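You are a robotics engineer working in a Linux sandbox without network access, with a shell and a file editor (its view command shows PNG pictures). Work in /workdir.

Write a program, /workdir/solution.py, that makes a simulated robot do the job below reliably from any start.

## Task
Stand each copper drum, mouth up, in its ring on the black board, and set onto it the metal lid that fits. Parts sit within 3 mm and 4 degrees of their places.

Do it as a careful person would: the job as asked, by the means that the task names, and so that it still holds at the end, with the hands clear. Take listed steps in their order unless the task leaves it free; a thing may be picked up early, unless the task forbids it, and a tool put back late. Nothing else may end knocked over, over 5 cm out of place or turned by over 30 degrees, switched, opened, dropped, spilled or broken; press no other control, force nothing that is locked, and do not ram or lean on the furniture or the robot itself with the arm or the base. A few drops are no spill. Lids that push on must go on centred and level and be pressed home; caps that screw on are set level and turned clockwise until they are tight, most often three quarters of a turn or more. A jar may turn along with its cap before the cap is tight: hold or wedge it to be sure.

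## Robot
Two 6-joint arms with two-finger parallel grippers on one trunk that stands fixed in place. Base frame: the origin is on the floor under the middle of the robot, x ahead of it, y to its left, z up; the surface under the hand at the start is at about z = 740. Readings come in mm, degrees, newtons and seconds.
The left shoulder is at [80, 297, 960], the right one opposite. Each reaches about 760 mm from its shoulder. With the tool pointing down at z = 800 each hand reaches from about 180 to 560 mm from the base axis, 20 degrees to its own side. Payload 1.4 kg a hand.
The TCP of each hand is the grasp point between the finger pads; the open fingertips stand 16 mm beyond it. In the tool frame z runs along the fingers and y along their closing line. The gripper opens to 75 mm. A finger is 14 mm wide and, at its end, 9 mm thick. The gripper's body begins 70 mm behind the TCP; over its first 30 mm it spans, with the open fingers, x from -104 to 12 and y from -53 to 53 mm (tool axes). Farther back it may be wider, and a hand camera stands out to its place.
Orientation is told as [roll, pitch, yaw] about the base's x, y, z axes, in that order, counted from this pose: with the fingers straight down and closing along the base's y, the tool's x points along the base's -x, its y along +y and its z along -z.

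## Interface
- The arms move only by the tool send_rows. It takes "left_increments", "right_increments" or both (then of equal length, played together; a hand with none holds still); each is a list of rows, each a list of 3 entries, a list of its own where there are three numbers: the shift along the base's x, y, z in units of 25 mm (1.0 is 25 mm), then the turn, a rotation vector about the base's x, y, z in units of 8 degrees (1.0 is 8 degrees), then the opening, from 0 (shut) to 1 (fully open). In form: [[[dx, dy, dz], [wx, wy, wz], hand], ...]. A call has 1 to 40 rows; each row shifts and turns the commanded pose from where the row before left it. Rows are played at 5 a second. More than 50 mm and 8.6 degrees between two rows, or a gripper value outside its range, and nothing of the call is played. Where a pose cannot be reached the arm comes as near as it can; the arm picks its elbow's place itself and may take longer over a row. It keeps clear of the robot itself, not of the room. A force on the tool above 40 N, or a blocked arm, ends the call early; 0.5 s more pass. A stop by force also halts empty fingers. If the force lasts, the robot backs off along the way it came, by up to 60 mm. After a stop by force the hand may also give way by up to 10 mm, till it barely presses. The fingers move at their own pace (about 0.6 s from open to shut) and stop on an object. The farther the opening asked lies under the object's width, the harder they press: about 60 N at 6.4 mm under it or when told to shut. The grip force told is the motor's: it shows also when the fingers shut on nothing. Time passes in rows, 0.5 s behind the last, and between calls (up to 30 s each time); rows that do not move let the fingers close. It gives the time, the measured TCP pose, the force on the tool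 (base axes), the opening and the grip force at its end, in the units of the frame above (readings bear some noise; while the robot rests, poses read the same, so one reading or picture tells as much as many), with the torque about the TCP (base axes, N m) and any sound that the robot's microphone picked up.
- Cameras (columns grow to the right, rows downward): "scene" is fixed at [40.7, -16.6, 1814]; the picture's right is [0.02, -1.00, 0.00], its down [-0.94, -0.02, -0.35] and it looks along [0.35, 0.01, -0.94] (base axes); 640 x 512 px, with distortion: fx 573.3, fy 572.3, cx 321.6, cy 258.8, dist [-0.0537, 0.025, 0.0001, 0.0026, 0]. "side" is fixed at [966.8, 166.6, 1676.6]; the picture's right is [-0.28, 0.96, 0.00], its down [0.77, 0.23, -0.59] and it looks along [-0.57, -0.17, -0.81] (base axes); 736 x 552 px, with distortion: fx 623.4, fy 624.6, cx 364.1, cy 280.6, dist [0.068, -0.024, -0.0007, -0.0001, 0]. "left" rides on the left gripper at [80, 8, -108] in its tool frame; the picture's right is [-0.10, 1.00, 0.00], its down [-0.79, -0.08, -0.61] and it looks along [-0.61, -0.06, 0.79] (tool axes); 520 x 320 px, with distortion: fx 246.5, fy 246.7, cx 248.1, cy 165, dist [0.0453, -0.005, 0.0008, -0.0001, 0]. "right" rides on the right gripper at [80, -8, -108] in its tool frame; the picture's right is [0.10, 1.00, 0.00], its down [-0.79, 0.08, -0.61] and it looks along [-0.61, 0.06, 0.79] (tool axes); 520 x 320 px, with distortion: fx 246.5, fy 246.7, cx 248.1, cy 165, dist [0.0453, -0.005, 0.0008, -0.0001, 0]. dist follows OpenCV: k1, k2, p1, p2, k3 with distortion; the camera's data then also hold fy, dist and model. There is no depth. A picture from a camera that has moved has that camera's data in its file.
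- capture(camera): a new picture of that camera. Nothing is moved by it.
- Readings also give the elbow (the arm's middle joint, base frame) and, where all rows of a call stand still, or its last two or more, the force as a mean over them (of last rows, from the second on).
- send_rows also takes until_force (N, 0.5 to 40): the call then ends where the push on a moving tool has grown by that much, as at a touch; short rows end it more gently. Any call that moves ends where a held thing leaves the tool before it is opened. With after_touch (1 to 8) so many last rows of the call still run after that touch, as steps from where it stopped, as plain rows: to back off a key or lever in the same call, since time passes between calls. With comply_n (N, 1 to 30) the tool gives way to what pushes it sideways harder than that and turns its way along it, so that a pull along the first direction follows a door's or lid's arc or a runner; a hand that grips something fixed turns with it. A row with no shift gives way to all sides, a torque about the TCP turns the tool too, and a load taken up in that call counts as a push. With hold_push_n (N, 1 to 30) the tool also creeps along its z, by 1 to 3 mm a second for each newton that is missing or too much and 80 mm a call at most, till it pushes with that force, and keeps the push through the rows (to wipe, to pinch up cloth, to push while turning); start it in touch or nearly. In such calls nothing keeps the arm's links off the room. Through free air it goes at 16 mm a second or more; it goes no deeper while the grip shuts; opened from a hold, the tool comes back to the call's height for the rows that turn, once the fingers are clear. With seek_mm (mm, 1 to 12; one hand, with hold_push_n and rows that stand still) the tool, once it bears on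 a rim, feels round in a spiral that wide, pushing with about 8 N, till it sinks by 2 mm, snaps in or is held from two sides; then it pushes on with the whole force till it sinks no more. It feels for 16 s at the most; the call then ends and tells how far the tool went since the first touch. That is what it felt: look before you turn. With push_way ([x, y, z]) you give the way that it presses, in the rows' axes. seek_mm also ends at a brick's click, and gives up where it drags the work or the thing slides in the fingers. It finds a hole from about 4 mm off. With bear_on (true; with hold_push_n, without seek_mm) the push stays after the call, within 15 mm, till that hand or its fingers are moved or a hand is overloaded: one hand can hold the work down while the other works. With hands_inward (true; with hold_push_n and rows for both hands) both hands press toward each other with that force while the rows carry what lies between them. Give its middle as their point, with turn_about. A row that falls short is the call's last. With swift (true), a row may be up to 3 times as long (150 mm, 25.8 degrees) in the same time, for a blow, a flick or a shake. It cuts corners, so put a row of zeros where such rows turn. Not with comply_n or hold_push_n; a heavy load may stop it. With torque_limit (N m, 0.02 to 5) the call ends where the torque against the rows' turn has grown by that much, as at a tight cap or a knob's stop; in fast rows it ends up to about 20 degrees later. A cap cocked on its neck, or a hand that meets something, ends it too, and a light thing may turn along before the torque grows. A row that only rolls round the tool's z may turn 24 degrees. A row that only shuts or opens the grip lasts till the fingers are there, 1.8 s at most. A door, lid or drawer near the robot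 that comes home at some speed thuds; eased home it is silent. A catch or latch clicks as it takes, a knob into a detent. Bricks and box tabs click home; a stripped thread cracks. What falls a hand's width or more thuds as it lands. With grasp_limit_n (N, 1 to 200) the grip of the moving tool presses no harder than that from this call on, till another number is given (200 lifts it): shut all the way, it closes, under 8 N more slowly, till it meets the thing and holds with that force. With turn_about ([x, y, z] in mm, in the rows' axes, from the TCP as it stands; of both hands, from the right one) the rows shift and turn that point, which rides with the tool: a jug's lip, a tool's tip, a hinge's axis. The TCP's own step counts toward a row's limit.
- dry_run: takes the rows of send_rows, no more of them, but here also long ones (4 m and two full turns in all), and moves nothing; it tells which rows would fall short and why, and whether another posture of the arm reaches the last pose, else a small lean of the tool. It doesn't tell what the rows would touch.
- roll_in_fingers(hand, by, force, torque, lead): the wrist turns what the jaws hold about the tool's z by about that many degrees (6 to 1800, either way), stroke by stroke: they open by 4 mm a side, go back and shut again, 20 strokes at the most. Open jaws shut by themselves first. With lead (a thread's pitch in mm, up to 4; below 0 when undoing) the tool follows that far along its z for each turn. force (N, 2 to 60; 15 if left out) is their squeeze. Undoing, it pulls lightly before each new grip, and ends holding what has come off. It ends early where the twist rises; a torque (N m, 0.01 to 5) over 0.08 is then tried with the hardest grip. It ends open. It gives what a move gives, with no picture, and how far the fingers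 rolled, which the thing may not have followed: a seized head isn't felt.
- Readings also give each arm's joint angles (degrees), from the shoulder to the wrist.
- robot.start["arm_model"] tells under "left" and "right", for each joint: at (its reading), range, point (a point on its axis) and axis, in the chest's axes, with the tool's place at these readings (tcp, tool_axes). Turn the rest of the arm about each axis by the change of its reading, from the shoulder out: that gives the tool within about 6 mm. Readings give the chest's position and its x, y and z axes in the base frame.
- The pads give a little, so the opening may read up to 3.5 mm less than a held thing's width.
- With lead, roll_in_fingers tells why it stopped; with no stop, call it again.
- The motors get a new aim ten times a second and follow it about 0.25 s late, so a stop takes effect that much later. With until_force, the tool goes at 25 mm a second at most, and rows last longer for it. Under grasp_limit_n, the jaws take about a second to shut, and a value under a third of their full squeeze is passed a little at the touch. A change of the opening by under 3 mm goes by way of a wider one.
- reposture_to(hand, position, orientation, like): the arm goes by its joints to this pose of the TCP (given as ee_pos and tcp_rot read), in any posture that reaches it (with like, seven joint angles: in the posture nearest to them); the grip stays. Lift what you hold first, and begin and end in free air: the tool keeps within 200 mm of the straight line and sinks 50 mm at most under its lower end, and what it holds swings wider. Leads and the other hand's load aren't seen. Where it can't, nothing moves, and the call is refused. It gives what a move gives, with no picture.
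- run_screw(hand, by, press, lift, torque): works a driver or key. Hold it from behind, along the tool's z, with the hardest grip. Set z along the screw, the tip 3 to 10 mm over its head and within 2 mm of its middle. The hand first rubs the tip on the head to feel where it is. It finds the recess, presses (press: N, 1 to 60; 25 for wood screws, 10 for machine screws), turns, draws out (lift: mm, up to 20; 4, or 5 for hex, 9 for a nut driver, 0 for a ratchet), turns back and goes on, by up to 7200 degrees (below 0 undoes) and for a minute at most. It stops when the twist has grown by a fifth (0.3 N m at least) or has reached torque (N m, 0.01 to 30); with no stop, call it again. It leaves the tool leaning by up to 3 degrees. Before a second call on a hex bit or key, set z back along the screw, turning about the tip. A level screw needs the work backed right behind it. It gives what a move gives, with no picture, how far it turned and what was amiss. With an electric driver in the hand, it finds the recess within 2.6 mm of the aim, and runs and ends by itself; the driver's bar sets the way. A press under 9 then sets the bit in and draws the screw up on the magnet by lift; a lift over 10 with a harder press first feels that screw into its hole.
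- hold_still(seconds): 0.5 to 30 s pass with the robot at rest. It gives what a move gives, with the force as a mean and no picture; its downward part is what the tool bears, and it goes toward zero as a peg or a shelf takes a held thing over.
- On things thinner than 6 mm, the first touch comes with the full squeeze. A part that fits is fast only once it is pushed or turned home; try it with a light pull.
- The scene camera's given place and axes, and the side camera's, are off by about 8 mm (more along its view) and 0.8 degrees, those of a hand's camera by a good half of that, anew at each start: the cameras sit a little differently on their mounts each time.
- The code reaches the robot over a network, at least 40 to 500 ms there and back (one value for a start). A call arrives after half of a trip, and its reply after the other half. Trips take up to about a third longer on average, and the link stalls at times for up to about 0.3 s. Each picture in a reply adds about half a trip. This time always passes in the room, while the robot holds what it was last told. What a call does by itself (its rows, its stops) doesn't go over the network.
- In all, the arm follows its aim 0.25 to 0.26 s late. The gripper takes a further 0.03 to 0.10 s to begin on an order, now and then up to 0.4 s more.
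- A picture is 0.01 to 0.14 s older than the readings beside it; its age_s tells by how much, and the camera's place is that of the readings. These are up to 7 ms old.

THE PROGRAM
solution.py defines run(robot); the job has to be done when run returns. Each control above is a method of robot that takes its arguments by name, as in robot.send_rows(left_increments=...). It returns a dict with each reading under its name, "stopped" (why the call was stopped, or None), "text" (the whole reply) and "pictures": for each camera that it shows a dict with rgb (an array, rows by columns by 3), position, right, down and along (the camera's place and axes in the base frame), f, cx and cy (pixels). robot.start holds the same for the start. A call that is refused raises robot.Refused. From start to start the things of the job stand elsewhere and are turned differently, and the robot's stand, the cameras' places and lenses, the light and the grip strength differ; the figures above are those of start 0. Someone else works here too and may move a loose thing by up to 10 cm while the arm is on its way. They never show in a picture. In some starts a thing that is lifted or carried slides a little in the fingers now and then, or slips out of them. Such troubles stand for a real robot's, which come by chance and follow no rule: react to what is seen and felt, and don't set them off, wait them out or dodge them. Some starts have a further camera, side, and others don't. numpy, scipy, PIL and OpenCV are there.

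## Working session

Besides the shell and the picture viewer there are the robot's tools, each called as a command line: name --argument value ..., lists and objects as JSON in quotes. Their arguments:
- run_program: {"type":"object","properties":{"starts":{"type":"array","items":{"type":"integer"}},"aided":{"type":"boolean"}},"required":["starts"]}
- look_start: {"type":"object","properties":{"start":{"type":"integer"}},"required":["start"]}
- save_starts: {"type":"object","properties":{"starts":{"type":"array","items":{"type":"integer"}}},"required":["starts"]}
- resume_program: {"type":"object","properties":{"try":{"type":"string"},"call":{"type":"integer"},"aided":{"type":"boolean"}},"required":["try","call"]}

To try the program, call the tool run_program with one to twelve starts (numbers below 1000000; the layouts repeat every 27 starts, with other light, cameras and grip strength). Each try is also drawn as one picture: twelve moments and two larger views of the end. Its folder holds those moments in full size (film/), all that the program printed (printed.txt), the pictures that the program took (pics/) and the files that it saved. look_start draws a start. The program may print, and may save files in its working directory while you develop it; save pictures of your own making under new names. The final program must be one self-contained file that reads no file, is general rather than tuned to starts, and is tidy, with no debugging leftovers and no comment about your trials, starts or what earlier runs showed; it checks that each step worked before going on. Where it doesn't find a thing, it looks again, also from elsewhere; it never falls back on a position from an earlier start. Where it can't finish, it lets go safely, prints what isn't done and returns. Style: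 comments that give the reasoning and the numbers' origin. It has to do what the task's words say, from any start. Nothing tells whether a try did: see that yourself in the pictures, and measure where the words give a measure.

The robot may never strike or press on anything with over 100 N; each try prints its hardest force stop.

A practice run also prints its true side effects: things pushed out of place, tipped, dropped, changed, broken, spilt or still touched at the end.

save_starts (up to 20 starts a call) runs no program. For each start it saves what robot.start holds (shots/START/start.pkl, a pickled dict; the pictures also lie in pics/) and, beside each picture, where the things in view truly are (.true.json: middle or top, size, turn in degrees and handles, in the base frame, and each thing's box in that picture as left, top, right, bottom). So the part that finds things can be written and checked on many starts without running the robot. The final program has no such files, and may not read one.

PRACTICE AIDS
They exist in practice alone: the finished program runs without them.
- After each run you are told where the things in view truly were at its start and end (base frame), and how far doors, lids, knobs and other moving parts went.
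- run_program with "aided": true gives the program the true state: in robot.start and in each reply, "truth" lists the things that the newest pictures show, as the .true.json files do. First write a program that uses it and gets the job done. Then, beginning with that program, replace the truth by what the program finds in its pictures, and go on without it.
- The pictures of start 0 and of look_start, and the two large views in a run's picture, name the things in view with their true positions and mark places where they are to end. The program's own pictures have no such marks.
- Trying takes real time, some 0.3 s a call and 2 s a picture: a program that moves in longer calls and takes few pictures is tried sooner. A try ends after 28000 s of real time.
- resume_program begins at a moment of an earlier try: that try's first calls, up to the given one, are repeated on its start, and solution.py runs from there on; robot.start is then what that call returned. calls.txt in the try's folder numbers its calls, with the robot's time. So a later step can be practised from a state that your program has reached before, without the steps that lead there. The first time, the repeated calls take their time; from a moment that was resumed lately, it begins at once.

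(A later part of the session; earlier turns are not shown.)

View /workdir/pics/m0.png

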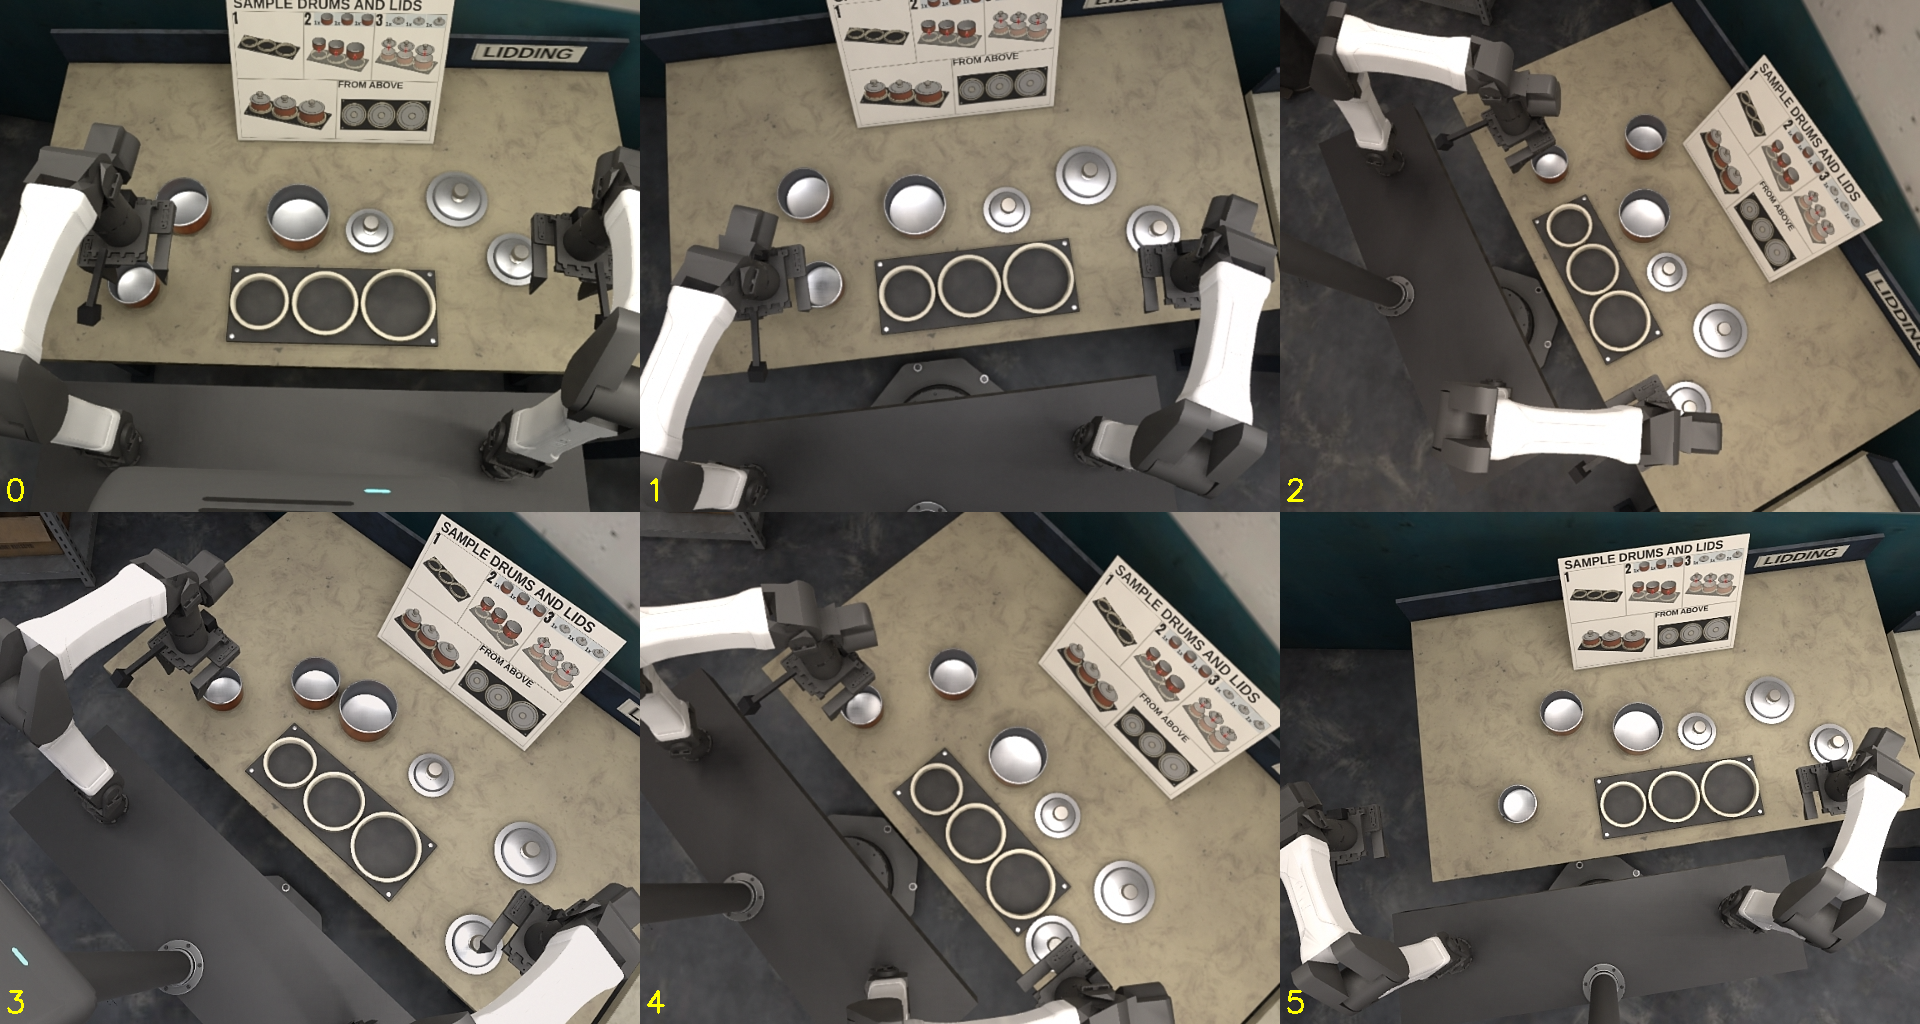

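View /workdir/pics/m1.png

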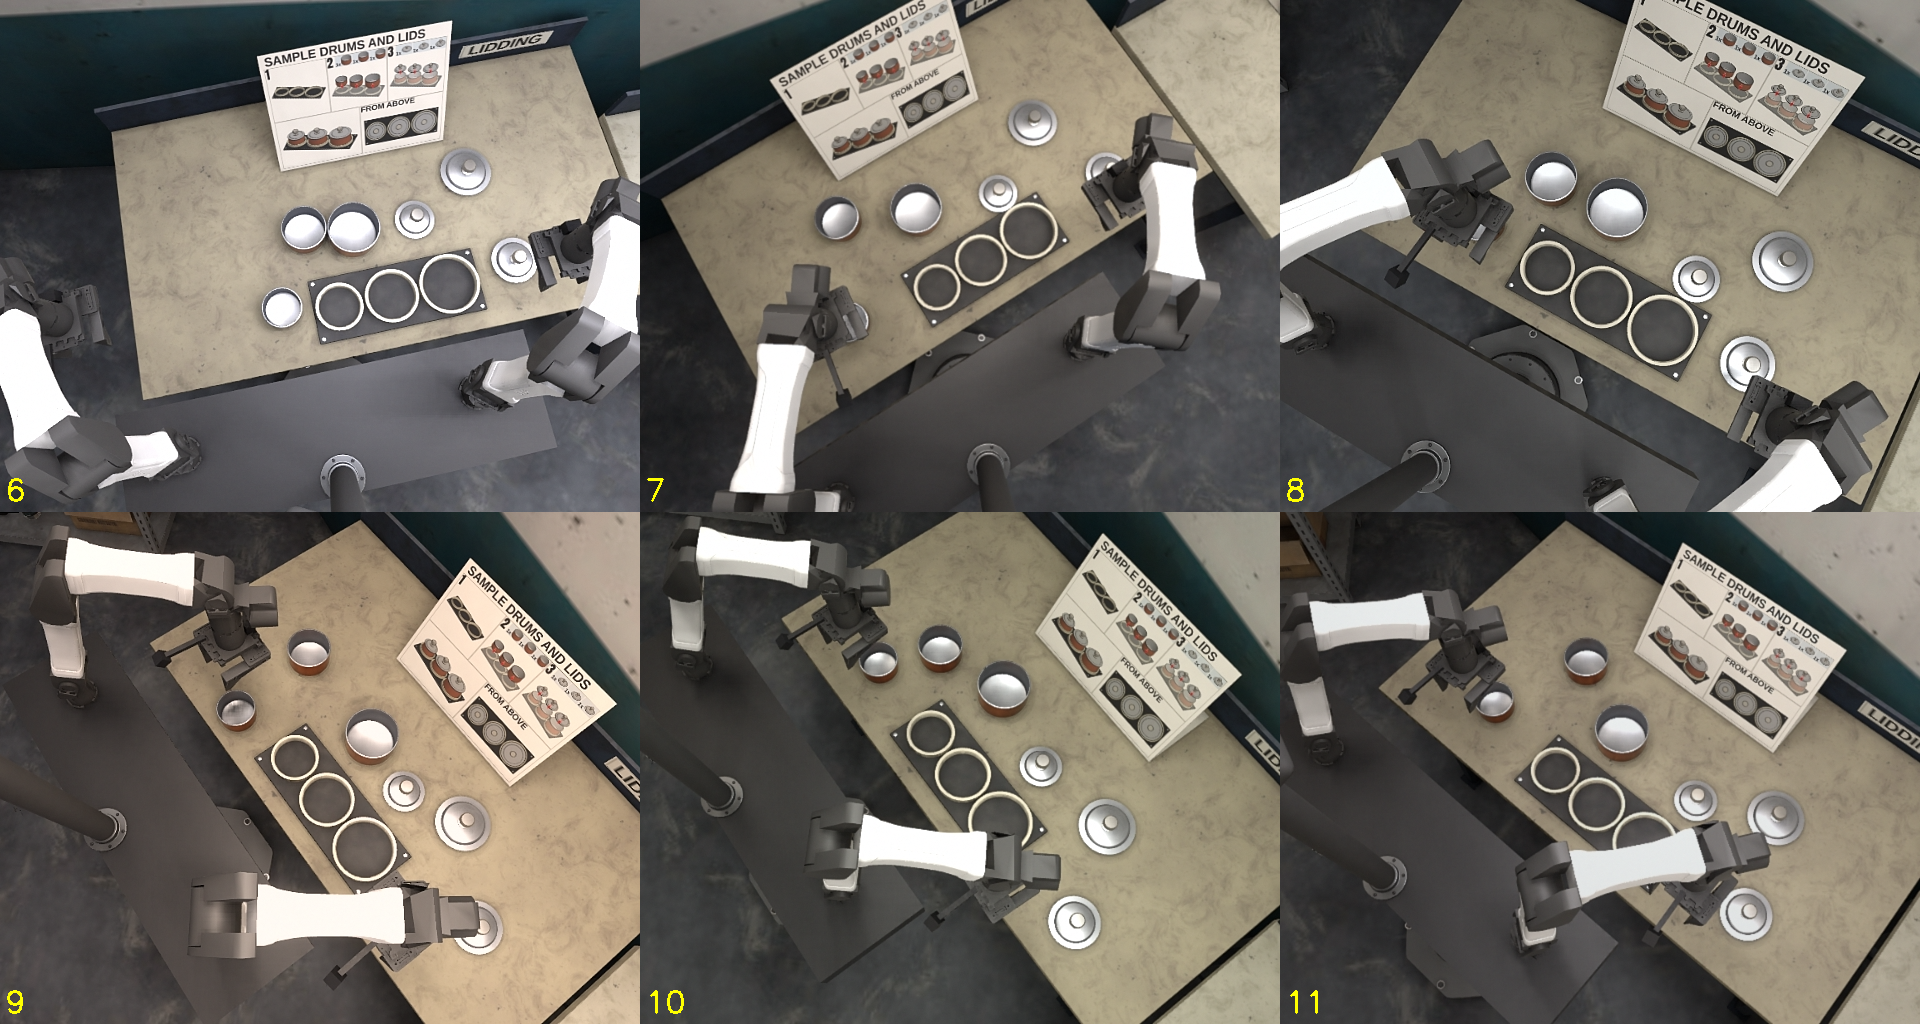

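View /workdir/pics/m2.png

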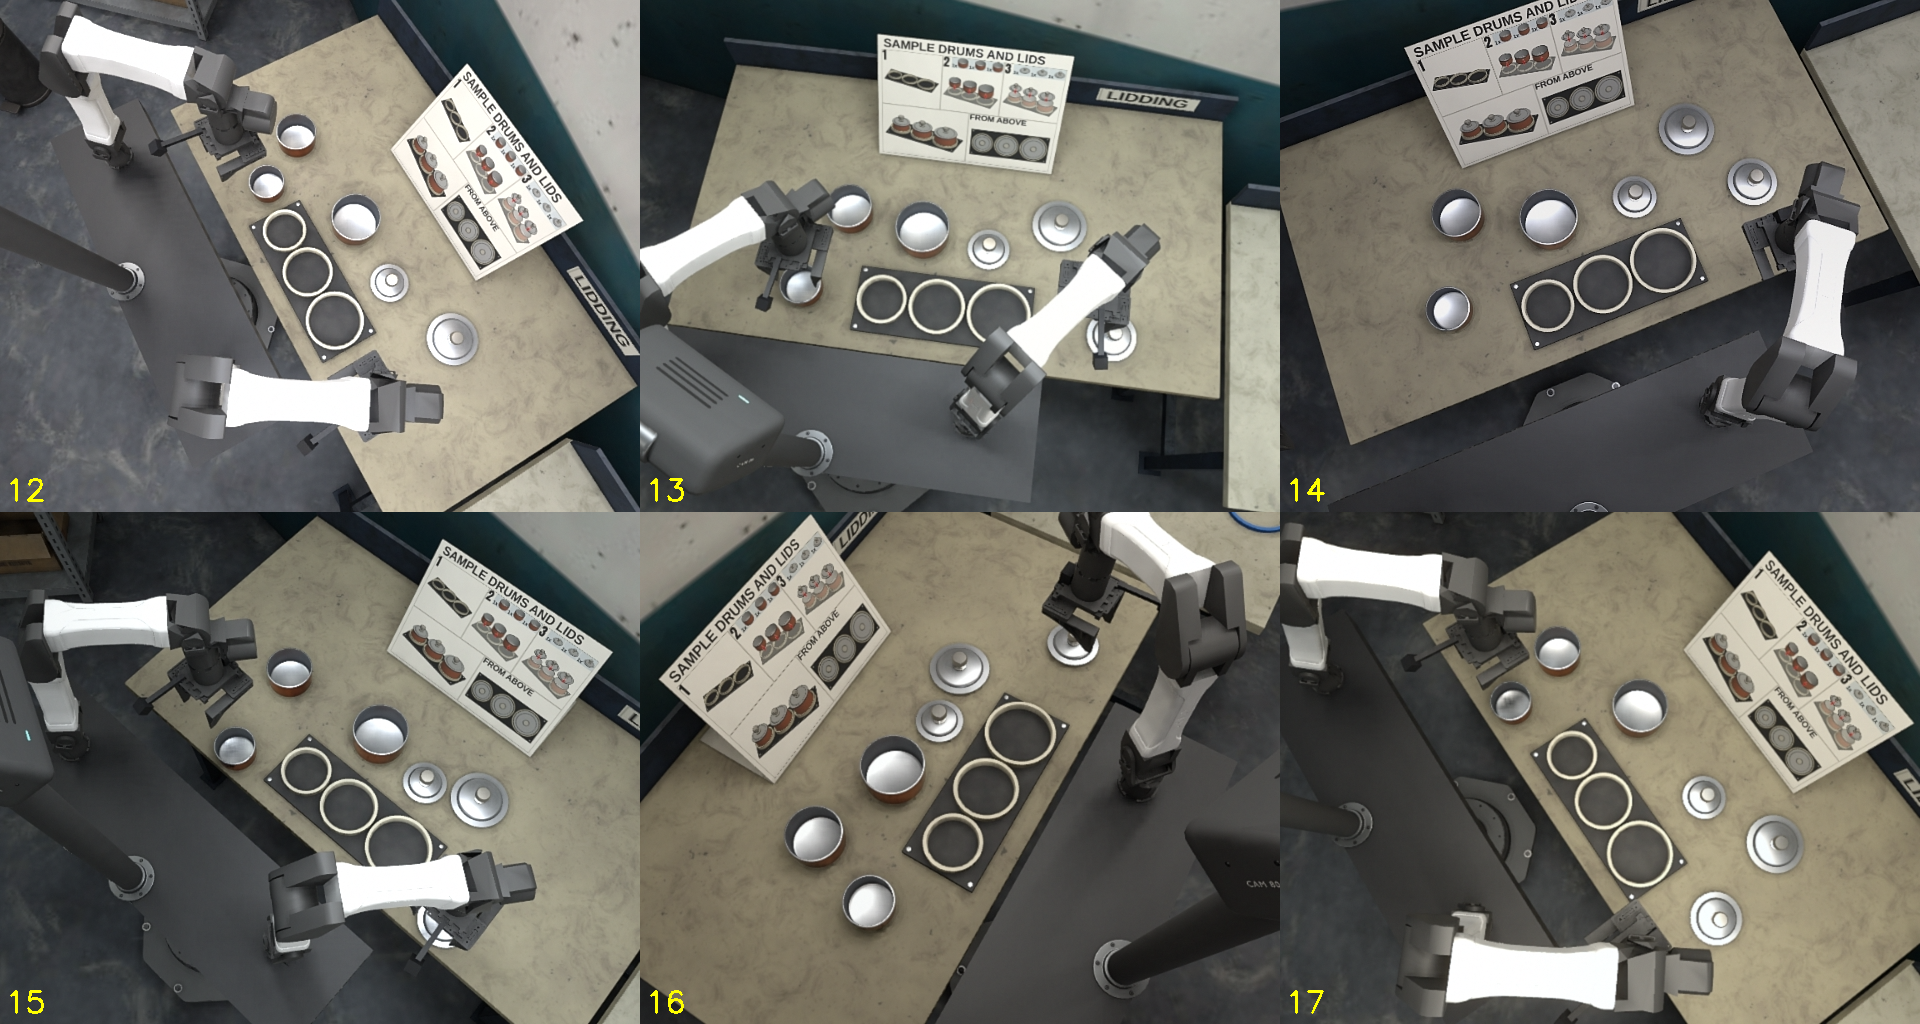

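View /workdir/pics/m3.png

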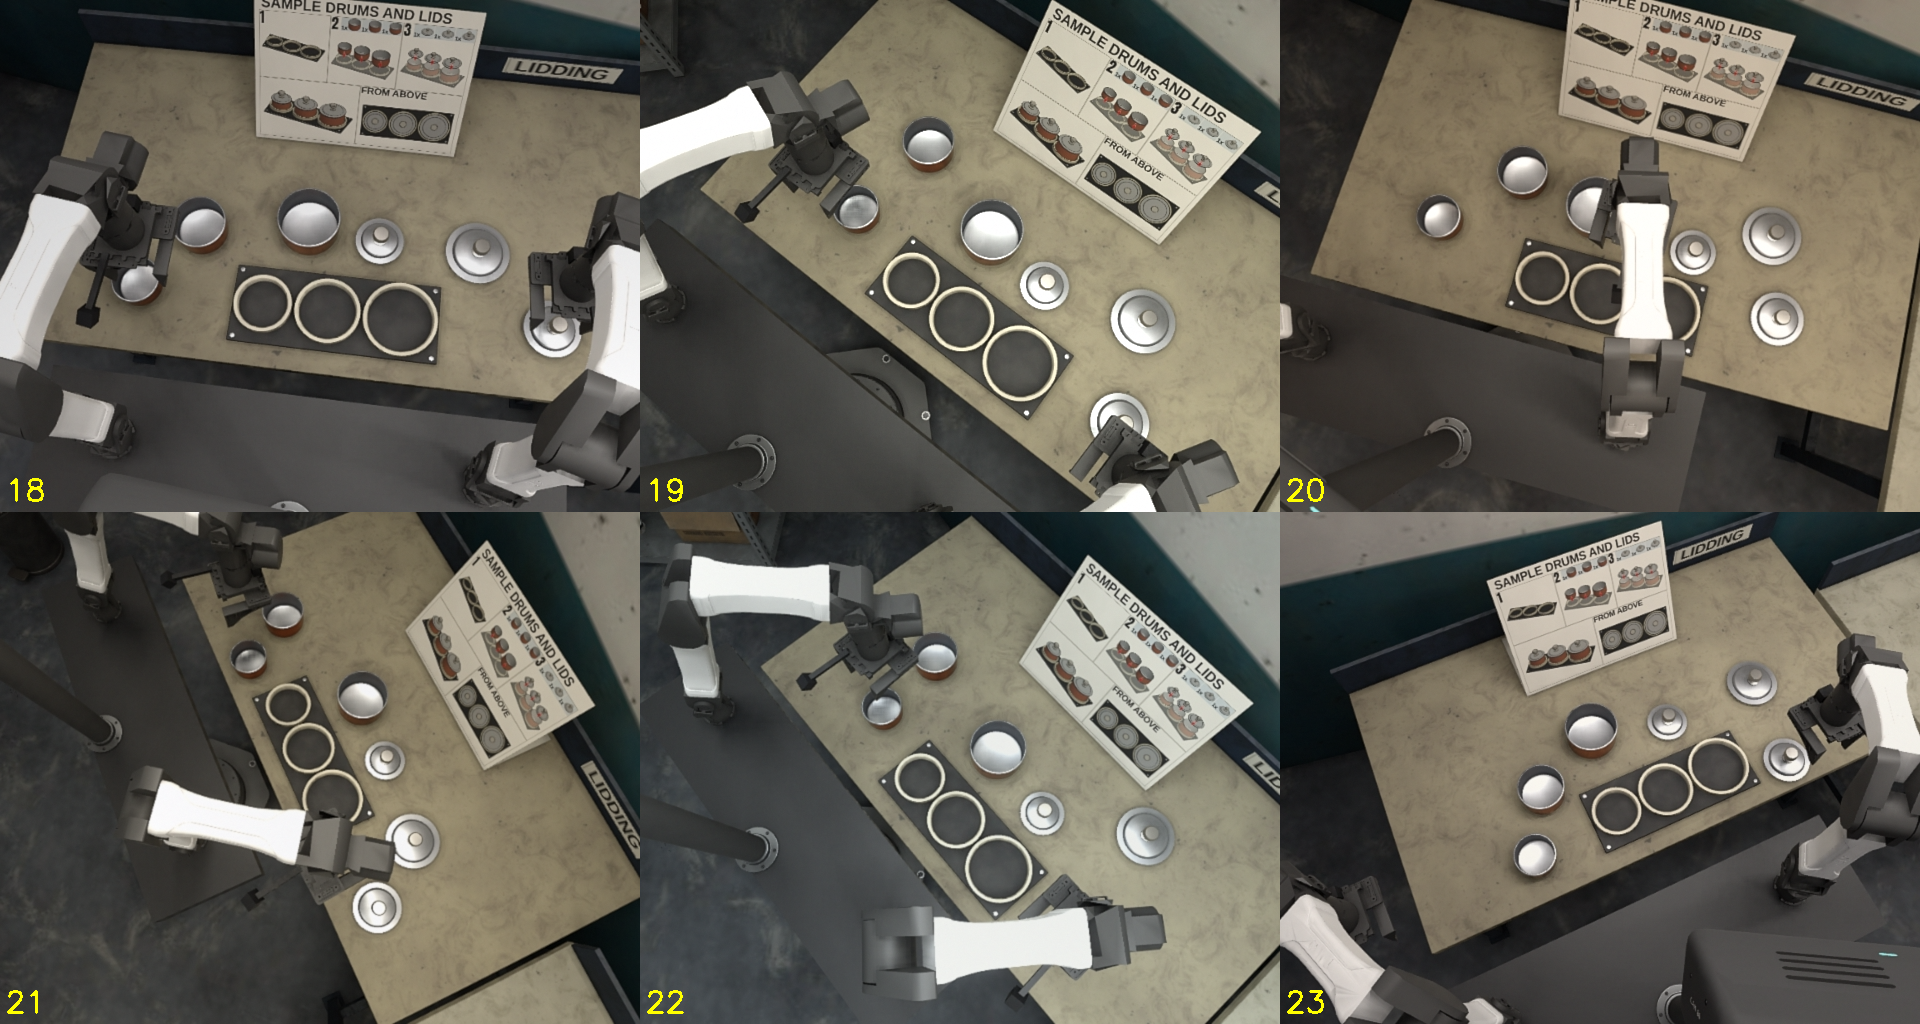

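```bash
cd /workdir; python3 -c "
import pickle,cv2,numpy as np
def L(i,c): return pickle.load(open(f'shots/{i}/start.pkl','rb'))['pictures'][c]['rgb'][:,:,::-1]
a=cv2.resize(L(3,'scene')[0:245,370:640],None,fx=4,fy=4,interpolation=cv2.INTER_CUBIC)
cv2.imwrite('pics/card.png',a)
ims=[]
for i in [1,2,8,12,19,20]:
    ims.append(np.hstack([cv2.resize(L(i,c),(780,480),interpolation=cv2.INTER_CUBIC) for c in ['left','right']]))
cv2.imwrite('pics/h0.png',np.vstack(ims[:3]));cv2.imwrite('pics/h1.png',np.vstack(ims[3:]))
for i in range(40):
    s=pickle.load(open(f'shots/{i}/start.pkl','rb'))
    print(i,[(c,p['rgb'].shape[:2],p['f'],p['model']) for c,p in s['pictures'].items()], s['pictures']['side']['position'] if 'side' in s['pictures'] else None)
"
```

```text
0 [('scene', (512, 640), 573.3, 'radial'), ('right', (320, 520), 246.5, 'radial'), ('left', (320, 520), 246.5, 'radial'), ('side', (552, 736), 623.4, 'radial')] [ 966.8  166.6 1676.6]
1 [('scene', (512, 640), 564.1, 'radial'), ('right', (320, 520), 246.5, 'radial'), ('left', (320, 520), 246.5, 'radial'), ('side', (552, 736), 510.2, 'radial')] [ 602.5 -856.7 1514.7]
2 [('scene', (512, 640), 460.2, 'radial'), ('right', (320, 520), 246.5, 'radial'), ('left', (320, 520), 246.5, 'radial'), ('side', (552, 736), 607.7, 'radial')] [ 837.5 -789.3 1472.2]
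3 [('scene', (512, 640), 533.4, 'radial'), ('right', (320, 520), 246.5, 'radial'), ('left', (320, 520), 246.5, 'radial'), ('side', (552, 736), 735.4, 'radial')] [ 832.8  856.6 1764.2]
4 [('scene', (512, 640), 522.3, 'radial'), ('right', (320, 520), 246.5, 'radial'), ('left', (320, 520), 246.5, 'radial'), ('side', (552, 736), 735.4, 'radial')] [  -40.4 -1223.6  2122.4]
5 [('scene', (512, 640), 498.0, 'radial'), ('right', (320, 520), 246.5, 'radial'), ('left', (320, 520), 246.5, 'radial'), ('side', (552, 736), 735.4, 'radial')] [-352.1  969.3 2125.5]
6 [('scene', (512, 640), 498.4, 'radial'), ('right', (320, 520), 246.5, 'radial'), ('left', (320, 520), 246.5, 'radial'), ('side', (552, 736), 608.4, 'radial')] [ 210.3 -843.1 1641.3]
7 [('scene', (512, 640), 455.7, 'radial'), ('right', (320, 520), 246.5, 'radial'), ('left', (320, 520), 246.5, 'radial'), ('side', (552, 736), 481.5, 'radial')] [ 729.6 -688.6 1679.3]
8 [('scene', (512, 640), 523.9, 'radial'), ('right', (320, 520), 246.5, 'radial'), ('left', (320, 520), 246.5, 'radial'), ('side', (552, 736), 599.2, 'radial')] [ 984.2  190.4 1537.5]
9 [('scene', (512, 640), 498.5, 'radial'), ('right', (320, 520), 246.5, 'radial'), ('left', (320, 520), 246.5, 'radial'), ('side', (552, 736), 533.8, 'radial')] [ 742.8 -928.2 1479.7]
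10 [('scene', (512, 640), 648.7, 'radial'), ('right', (320, 520), 246.5, 'radial'), ('left', (320, 520), 246.5, 'radial'), ('side', (552, 736), 502.7, 'radial')] [ 338.  -973.1 1523.1]
11 [('scene', (512, 640), 648.7, 'radial'), ('right', (320, 520), 246.5, 'radial'), ('left', (320, 520), 246.5, 'radial'), ('side', (552, 736), 643.8, 'radial')] [ 213.9  404.6 1640.1]
12 [('scene', (512, 640), 426.5, 'radial'), ('right', (320, 520), 246.5, 'radial'), ('left', (320, 520), 246.5, 'radial'), ('side', (552, 736), 648.3, 'radial')] [ 870.1  391.7 1463.3]
13 [('scene', (512, 640), 648.7, 'radial'), ('right', (320, 520), 246.5, 'radial'), ('left', (320, 520), 246.5, 'radial'), ('side', (552, 736), 640.6, 'radial')] [ 796.7  205.5 1613.1]
14 [('scene', (512, 640), 564.8, 'radial'), ('right', (320, 520), 246.5, 'radial'), ('left', (320, 520), 246.5, 'radial'), ('side', (552, 736), 735.4, 'radial')] [ -61.3  586.7 2008.8]
15 [('scene', (512, 640), 648.7, 'radial'), ('right', (320, 520), 246.5, 'radial'), ('left', (320, 520), 246.5, 'radial'), ('side', (552, 736), 735.4, 'radial')] [  39.1  738.7 1757.7]
16 [('scene', (512, 640), 624.8, 'radial'), ('right', (320, 520), 246.5, 'radial'), ('left', (320, 520), 246.5, 'radial'), ('side', (552, 736), 630.8, 'radial')] [ 882.4 -291.8 1743.9]
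17 [('scene', (512, 640), 500.5, 'radial'), ('right', (320, 520), 246.5, 'radial'), ('left', (320, 520), 246.5, 'radial'), ('side', (552, 736), 735.4, 'radial')] [  27.4  803.3 2198.2]
18 [('scene', (512, 640), 602.9, 'radial'), ('right', (320, 520), 246.5, 'radial'), ('left', (320, 520), 246.5, 'radial'), ('side', (552, 736), 644.9, 'radial')] [ 536.1  755.4 1506.9]
19 [('scene', (512, 640), 560.5, 'radial'), ('right', (320, 520), 246.5, 'radial'), ('left', (320, 520), 246.5, 'radial'), ('side', (552, 736), 735.4, 'radial')] [  14.7  623.3 1897.7]
20 [('scene', (512, 640), 575.0, 'radial'), ('right', (320, 520), 246.5, 'radial'), ('left', (320, 520), 246.5, 'radial'), ('side', (552, 736), 634.9, 'radial')] [ -73.   355.2 1729.8]
21 [('scene', (512, 640), 470.7, 'radial'), ('right', (320, 520), 246.5, 'radial'), ('left', (320, 520), 246.5, 'radial'), ('side', (552, 736), 557.8, 'radial')] [ 740.  -883.2 1489.9]
22 [('scene', (512, 640), 493.1, 'radial'), ('right', (320, 520), 246.5, 'radial'), ('left', (320, 520), 246.5, 'radial'), ('side', (552, 736), 512.5, 'radial')] [ 817.7 -590.5 1661.8]
23 [('scene', (512, 640), 528.8, 'radial'), ('right', (320, 520), 246.5, 'radial'), ('left', (320, 520), 246.5, 'radial'), ('side', (552, 736), 587.4, 'radial')] [ 209.  -775.  1736.5]
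24 [('scene', (512, 640), 540.6, 'radial'), ('right', (320, 520), 246.5, 'radial'), ('left', (320, 520), 246.5, 'radial'), ('side', (552, 736), 535.5, 'radial')] [ 533.2 -891.7 1477.4]
25 [('scene', (512, 640), 586.3, 'radial'), ('right', (320, 520), 246.5, 'radial'), ('left', (320, 520), 246.5, 'radial'), ('side', (552, 736), 567.4, 'radial')] [ 686.1 -835.8 1440.7]
26 [('scene', (512, 640), 585.9, 'radial'), ('right', (320, 520), 246.5, 'radial'), ('left', (320, 520), 246.5, 'radial'), ('side', (552, 736), 735.4, 'radial')] [-835.9 1230.6 2127.6]
27 [('scene', (512, 640), 472.8, 'radial'), ('right', (320, 520), 246.5, 'radial'), ('left', (320, 520), 246.5, 'radial'), ('side', (552, 736), 735.4, 'radial')] [-342.9  774.9 2266.7]
28 [('scene', (512, 640), 564.2, 'radial'), ('right', (320, 520), 246.5, 'radial'), ('left', (320, 520), 246.5, 'radial'), ('side', (552, 736), 481.9, 'radial')] [ 279.4 -641.4 1721.7]
29 [('scene', (512, 640), 464.1, 'radial'), ('right', (320, 520), 246.5, 'radial'), ('left', (320, 520), 246.5, 'radial'), ('side', (552, 736), 735.4, 'radial')] [ -948.  -1405.2  2075.2]
30 [('scene', (512, 640), 648.7, 'radial'), ('right', (320, 520), 246.5, 'radial'), ('left', (320, 520), 246.5, 'radial'), ('side', (552, 736), 723.1, 'radial')] [ 153.5 -730.  1963.8]
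31 [('scene', (512, 640), 648.7, 'radial'), ('right', (320, 520), 246.5, 'radial'), ('left', (320, 520), 246.5, 'radial'), ('side', (552, 736), 546.4, 'radial')] [ 272.6 -761.2 1596. ]
32 [('scene', (512, 640), 571.6, 'radial'), ('right', (320, 520), 246.5, 'radial'), ('left', (320, 520), 246.5, 'radial'), ('side', (552, 736), 518.7, 'radial')] [ 196.  -862.8 1697.9]
33 [('scene', (512, 640), 543.6, 'radial'), ('right', (320, 520), 246.5, 'radial'), ('left', (320, 520), 246.5, 'radial'), ('side', (552, 736), 620.3, 'radial')] [   6.8 -866.8 1375.3]
34 [('scene', (512, 640), 629.7, 'radial'), ('right', (320, 520), 246.5, 'radial'), ('left', (320, 520), 246.5, 'radial'), ('side', (552, 736), 735.4, 'radial')] [ 542.5  636.5 1569.3]
35 [('scene', (512, 640), 529.9, 'radial'), ('right', (320, 520), 246.5, 'radial'), ('left', (320, 520), 246.5, 'radial'), ('side', (552, 736), 735.4, 'radial')] [  756.7 -1009.2  1758.4]
36 [('scene', (512, 640), 537.5, 'radial'), ('right', (320, 520), 246.5, 'radial'), ('left', (320, 520), 246.5, 'radial'), ('side', (552, 736), 735.4, 'radial')] [ 927.3  768.2 1781. ]
37 [('scene', (512, 640), 482.2, 'radial'), ('right', (320, 520), 246.5, 'radial'), ('left', (320, 520), 246.5, 'radial'), ('side', (552, 736), 620.1, 'radial')] [ 253.5  368.3 1659.5]
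38 [('scene', (512, 640), 421.2, 'radial'), ('right', (320, 520), 246.5, 'radial'), ('left', (320, 520), 246.5, 'radial'), ('side', (552, 736), 735.4, 'radial')] [-313.  1012.4 2099.4]
39 [('scene', (512, 640), 429.0, 'radial'), ('right', (320, 520), 246.5, 'radial'), ('left', (320, 520), 246.5, 'radial'), ('side', (552, 736), 516.2, 'radial')] [ 510.3 -892.8 1479.4]
```

View /workdir/pics/card.png

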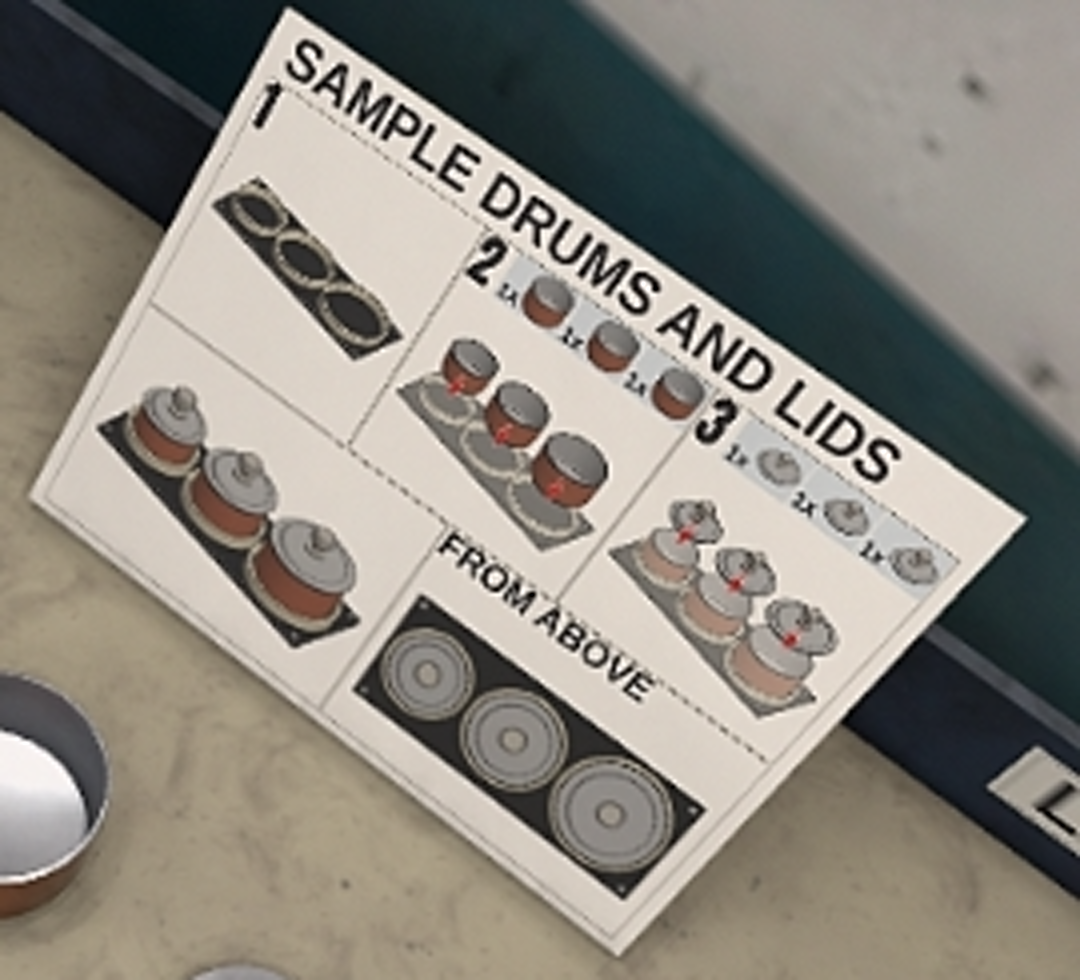

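View /workdir/pics/h0.png

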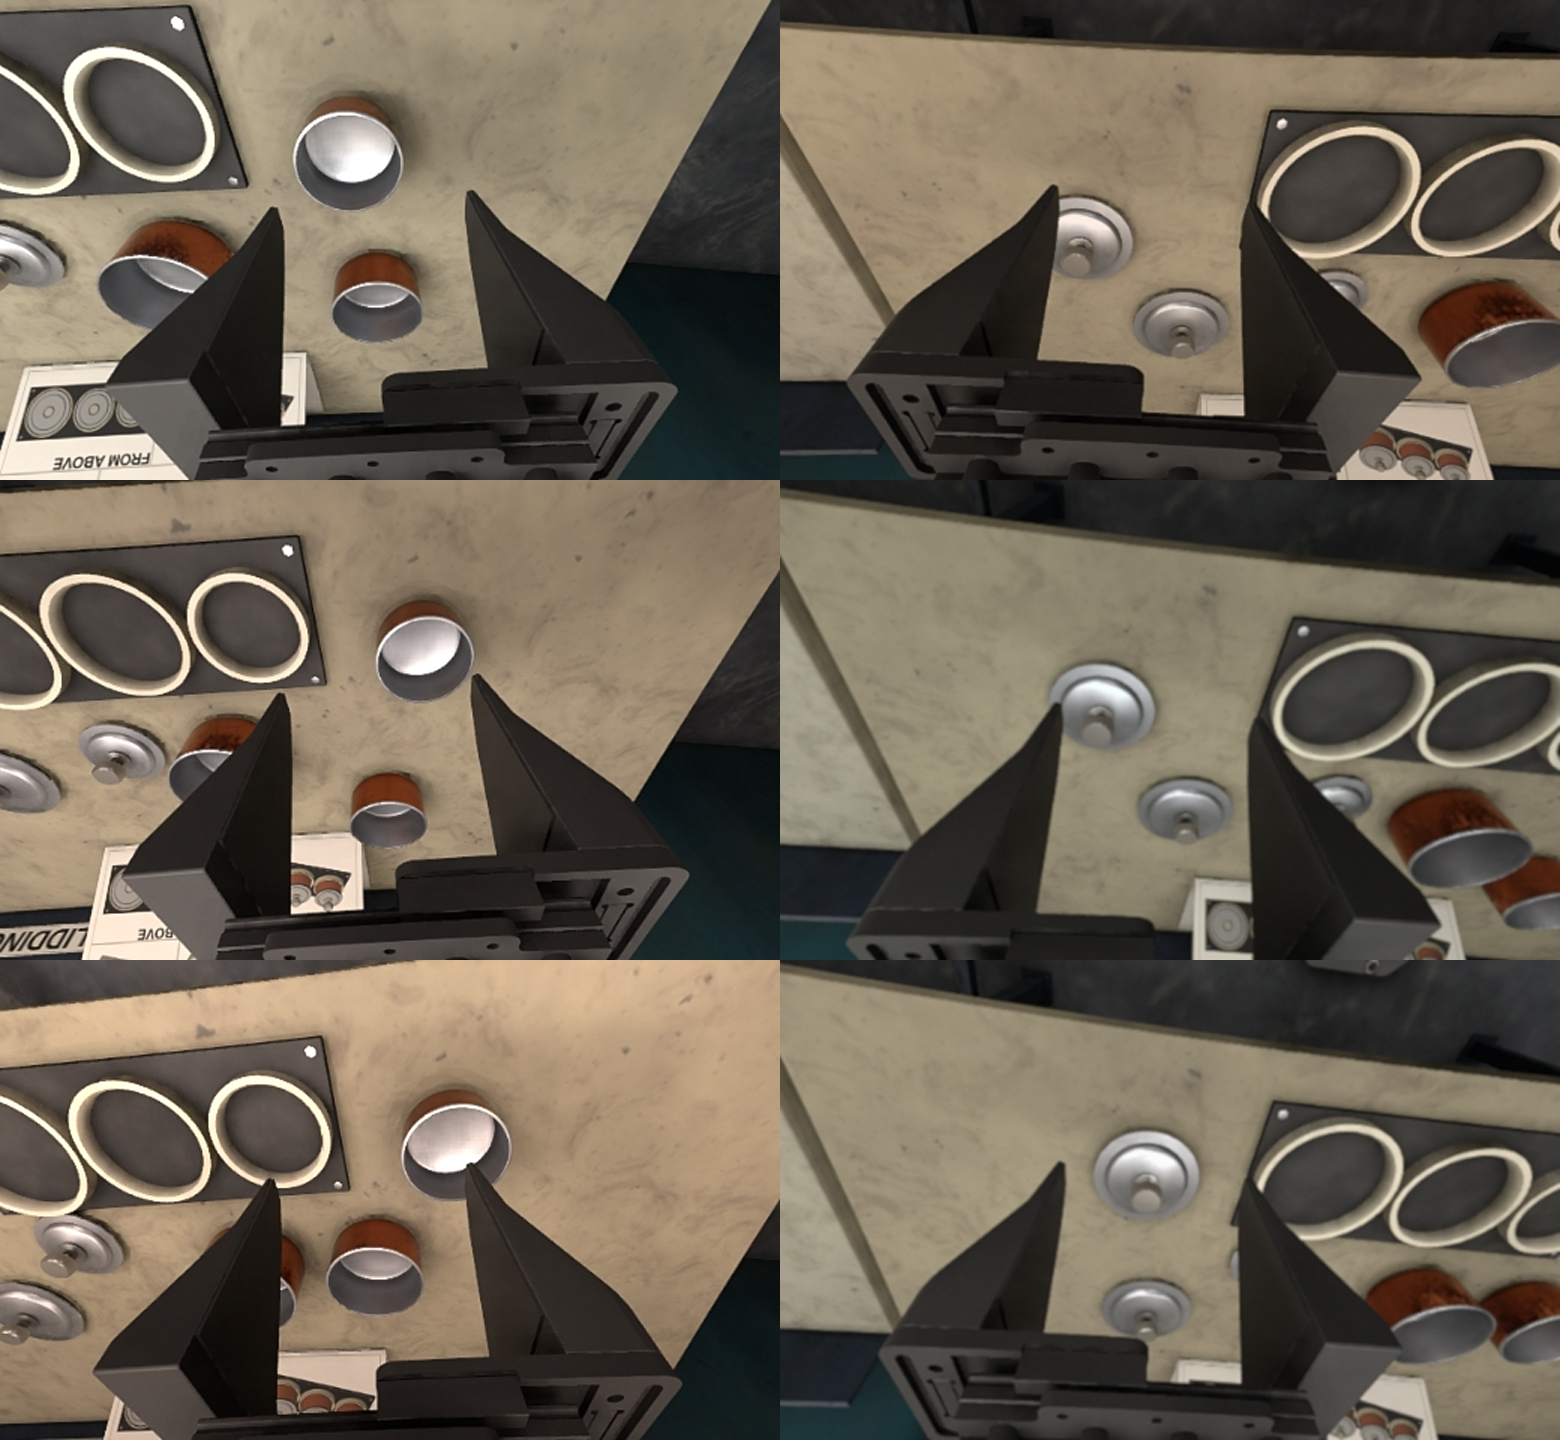

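View /workdir/pics/h1.png

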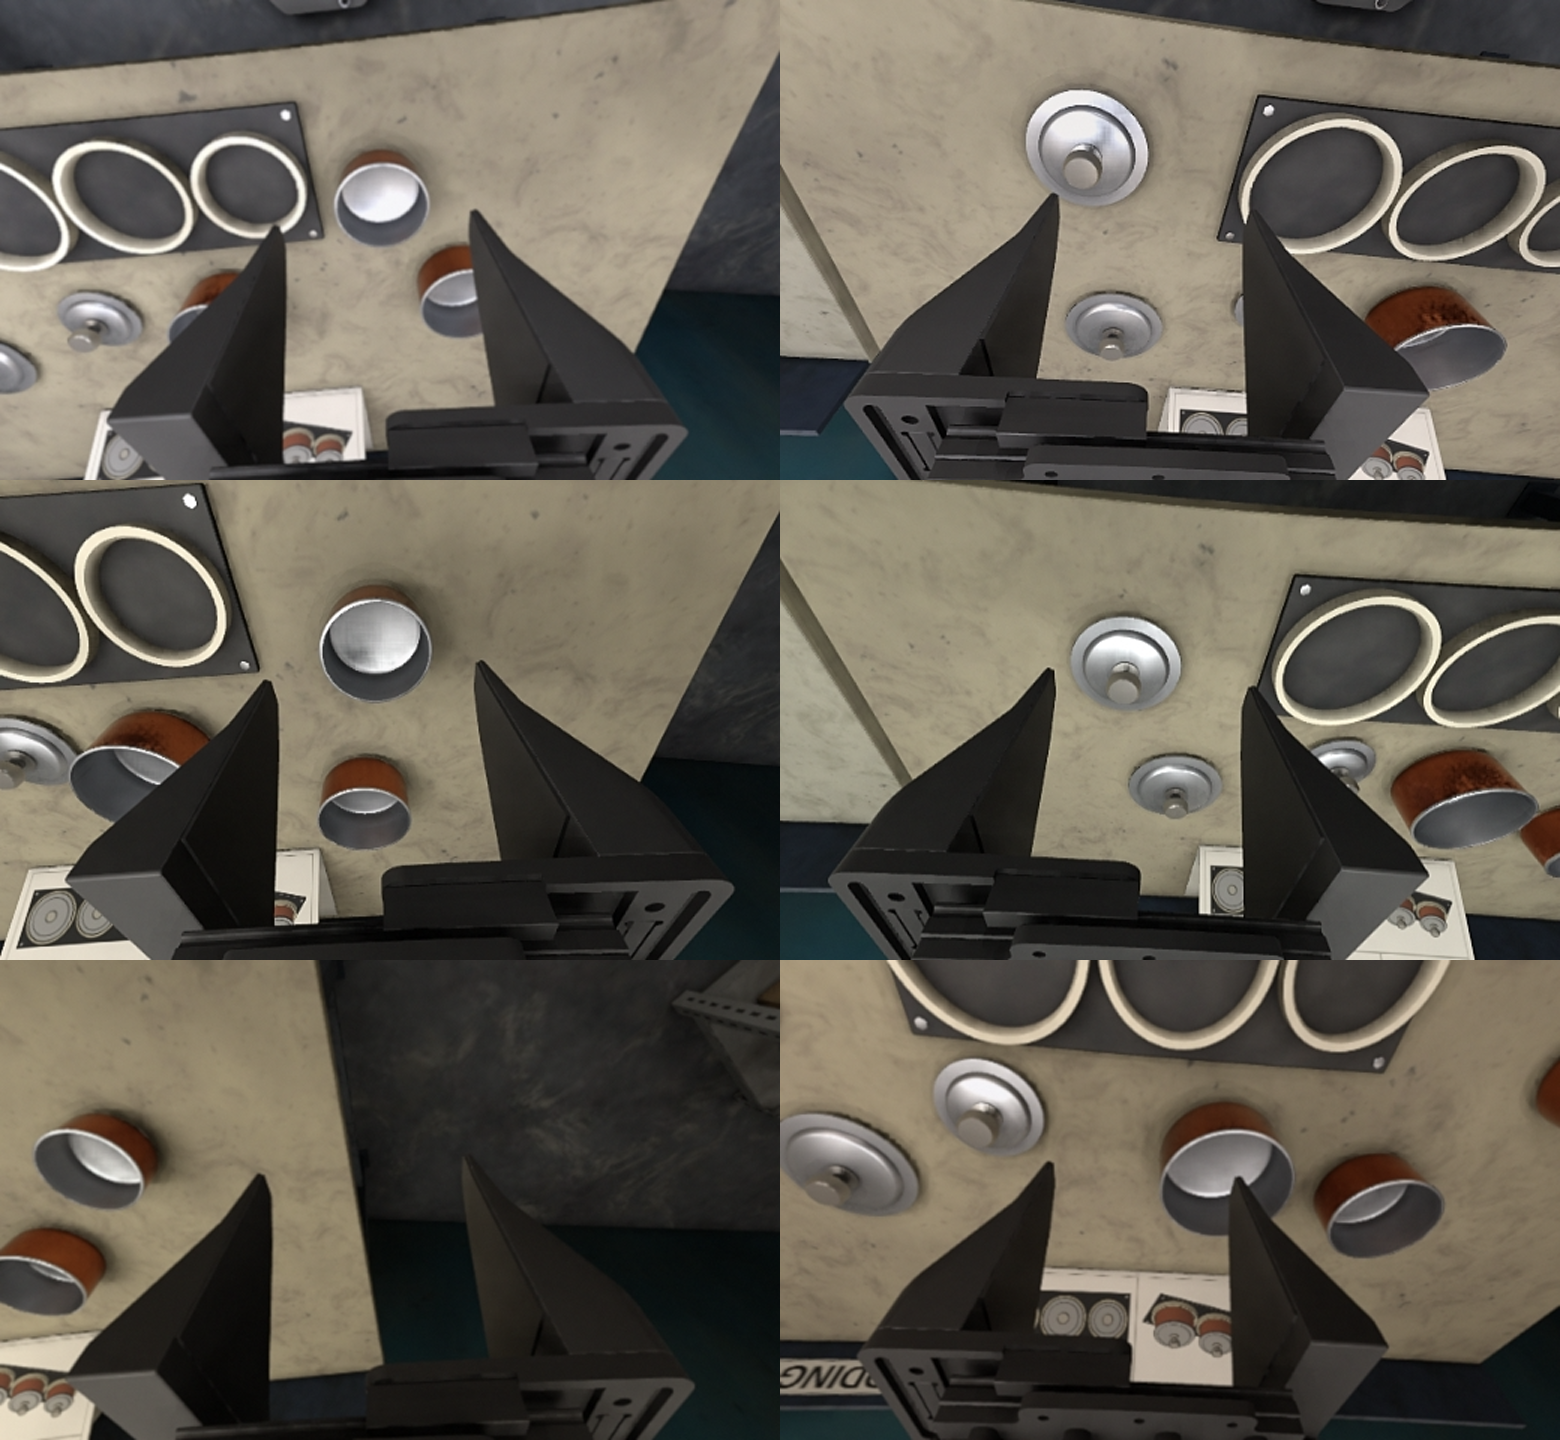

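```bash
cd /workdir; mkdir -p dev; cat > solution.py <<'E'
import numpy as np, pickle, time
from scipy.spatial.transform import Rotation as Rot
R0=np.diag([-1.,1,-1])
LOG=[]
def pose(r,h): return np.array(r[h+'_ee_pos']), Rot.from_euler('xyz',r[h+'_tcp_rot'],degrees=True).as_matrix()@R0
def ori(yaw,tilt=0): return Rot.from_euler('z',yaw,degrees=True).as_matrix()@Rot.from_euler('y',-tilt,degrees=True).as_matrix()@R0
def run(robot):
    st={'r':robot.start}
    cmd={h:pose(robot.start,h) for h in('left','right')}
    LOG.append(('start',robot.start))
    def go(h,p,R,g=1.,step=25,cap=True,**kw):
        p=np.array(p,float);p0,Ra=cmd[h]
        w=Rot.from_matrix(R@Ra.T).as_rotvec(degrees=True)
        n=int(max(1,np.ceil(np.linalg.norm(p-p0)/step),np.ceil(np.linalg.norm(w)/7)))
        rows=[[list((p-p0)/25/n),list(w/8/n),g]]*n
        t=time.time()
        r=robot.send_rows(**{h+'_increments':rows},**kw)
        cmd[h]=(p,R);q,Q=pose(r,h)
        print(h,p,'err',(q-p).round(1),Rot.from_matrix(Q@R.T).as_rotvec(degrees=True).round(1),'F',r[h+'_wrist_force'],r['stopped'],list(r['pictures']),r['time_s'],r[h+'_gripper_width'],round(time.time()-t,1))
        LOG.append((h,r))
        if len(LOG)==2: print(r['text']); print(list(r))
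        if cap and h not in r['pictures']:
            c=robot.capture(camera=h); LOG.append((h+'cap',c))
            if len(LOG)==3: print(c['text']); print(list(c))
        st['r']=r
    go('left',[300,450,1000],ori(0))
    go('right',[300,-450,1000],ori(0))
    c=robot.capture(camera='scene');LOG.append(('scene',c));print(c['text'],list(c))
    go('right',[360,-110,950],ori(0))
    go('right',[360,-110,950],ori(0))
    go('right',[360,-110,870],ori(0))
    go('right',[360,-110,820],ori(0),g=0.5)
    go('right',[360,-110,820],ori(0),g=0.)
    go('right',[361,-110,820],ori(0),g=0.)
    go('right',[363,-110,820],ori(0),g=0.)
    go('right',[366,-110,820],ori(0),g=0.)
    go('right',[360,-110,820],ori(0),g=0.)
    go('right',[360,-20,900],ori(30))
    go('right',[360,-20,900],ori(-40))
    go('right',[400,-20,900],ori(30,25))
    go('right',[494,-105,860],ori(20))
    go('right',[494,-105,815],ori(20))
    go('right',[439,-393,870],ori(0))
    go('right',[439,-393,815],ori(0))
    go('right',[420,-393,815],ori(0,35))
    go('right',[440,-285,840],ori(0,35))
    go('right',[550,-285,815],ori(0,35))
    go('right',[300,-450,1000],ori(0))
    go('left',[364,347,900],ori(0))
    go('left',[364,347,830],ori(0))
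    go('left',[500,267,860],ori(0))
    go('left',[450,100,870],ori(-30))
    go('left',[360,60,900],ori(-30))
    go('left',[360,0,900],ori(0))
    go('left',[360,0,830],ori(-60))
    print(robot.dry_run(left_increments=[[[15,0,0],[0,0,0],1]]))
    pickle.dump(LOG,open('log.pkl','wb'))
E
cat > dev/kin.py <<'E'
import pickle,numpy as np
s=pickle.load(open('shots/0/start.pkl','rb'))
from scipy.spatial.transform import Rotation as Rot
for h in ('left','right'):
    m=s['arm_model'][h]
    P=np.array(m['point']);A=np.array(m['axis']);at=np.array(m['at'])
    # go to a reference pose
    q=np.array([0,0,0,90,88,90,0.]); T=np.eye(4)
    for i in range(7):
        if i==2: continue
        print(h,i,(T[:3,:3]@P[i]+T[:3,3]).round(1),(T[:3,:3]@A[i]).round(3))
        R=Rot.from_rotvec(A[i]/np.linalg.norm(A[i])*np.radians(q[i]-at[i])).as_matrix();M=np.eye(4);M[:3,:3]=R;M[:3,3]=P[i]-R@P[i];T=T@M
    print(T[:3,:3]@m['tcp']+T[:3,3],(T[:3,:3]@np.array(m['tool_axes']).T).round(3))
E
python3 dev/kin.py
```

```text
left 0 [ 60.  300.  -40.9] [ 0.  0. -1.]
left 1 [ 80. 300.   0.] [0. 1. 0.]
left 3 [ 80.1 300.  264. ] [0. 1. 0.]
left 4 [325.1 299.9 323.9] [0. 1. 0.]
left 5 [367.1 299.9 251.4] [ 0.999 -0.     0.035]
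left 6 [328.8 300.  214.7] [-0.035 -0.     0.999]
[289.38396308 300.01352849  82.27593132] [[-0.999  0.     0.035]
 [ 0.     1.     0.   ]
 [-0.035  0.    -0.999]]
right 0 [  60.  -300.   -40.9] [0. 0. 1.]
right 1 [  80. -300.    0.] [-0.  1.  0.]
right 3 [  80.  -299.9  264. ] [-0.  1. -0.]
right 4 [ 325.  -299.9  324. ] [-0.  1. -0.]
right 5 [ 367.1 -300.   251.4] [-0.999 -0.    -0.035]
right 6 [ 328.9 -299.9  214.7] [ 0.035  0.    -0.999]
[ 289.39247455 -299.98183311   82.34052812] [[-0.999 -0.     0.035]
 [-0.     1.     0.   ]
 [-0.035 -0.    -0.999]]
```

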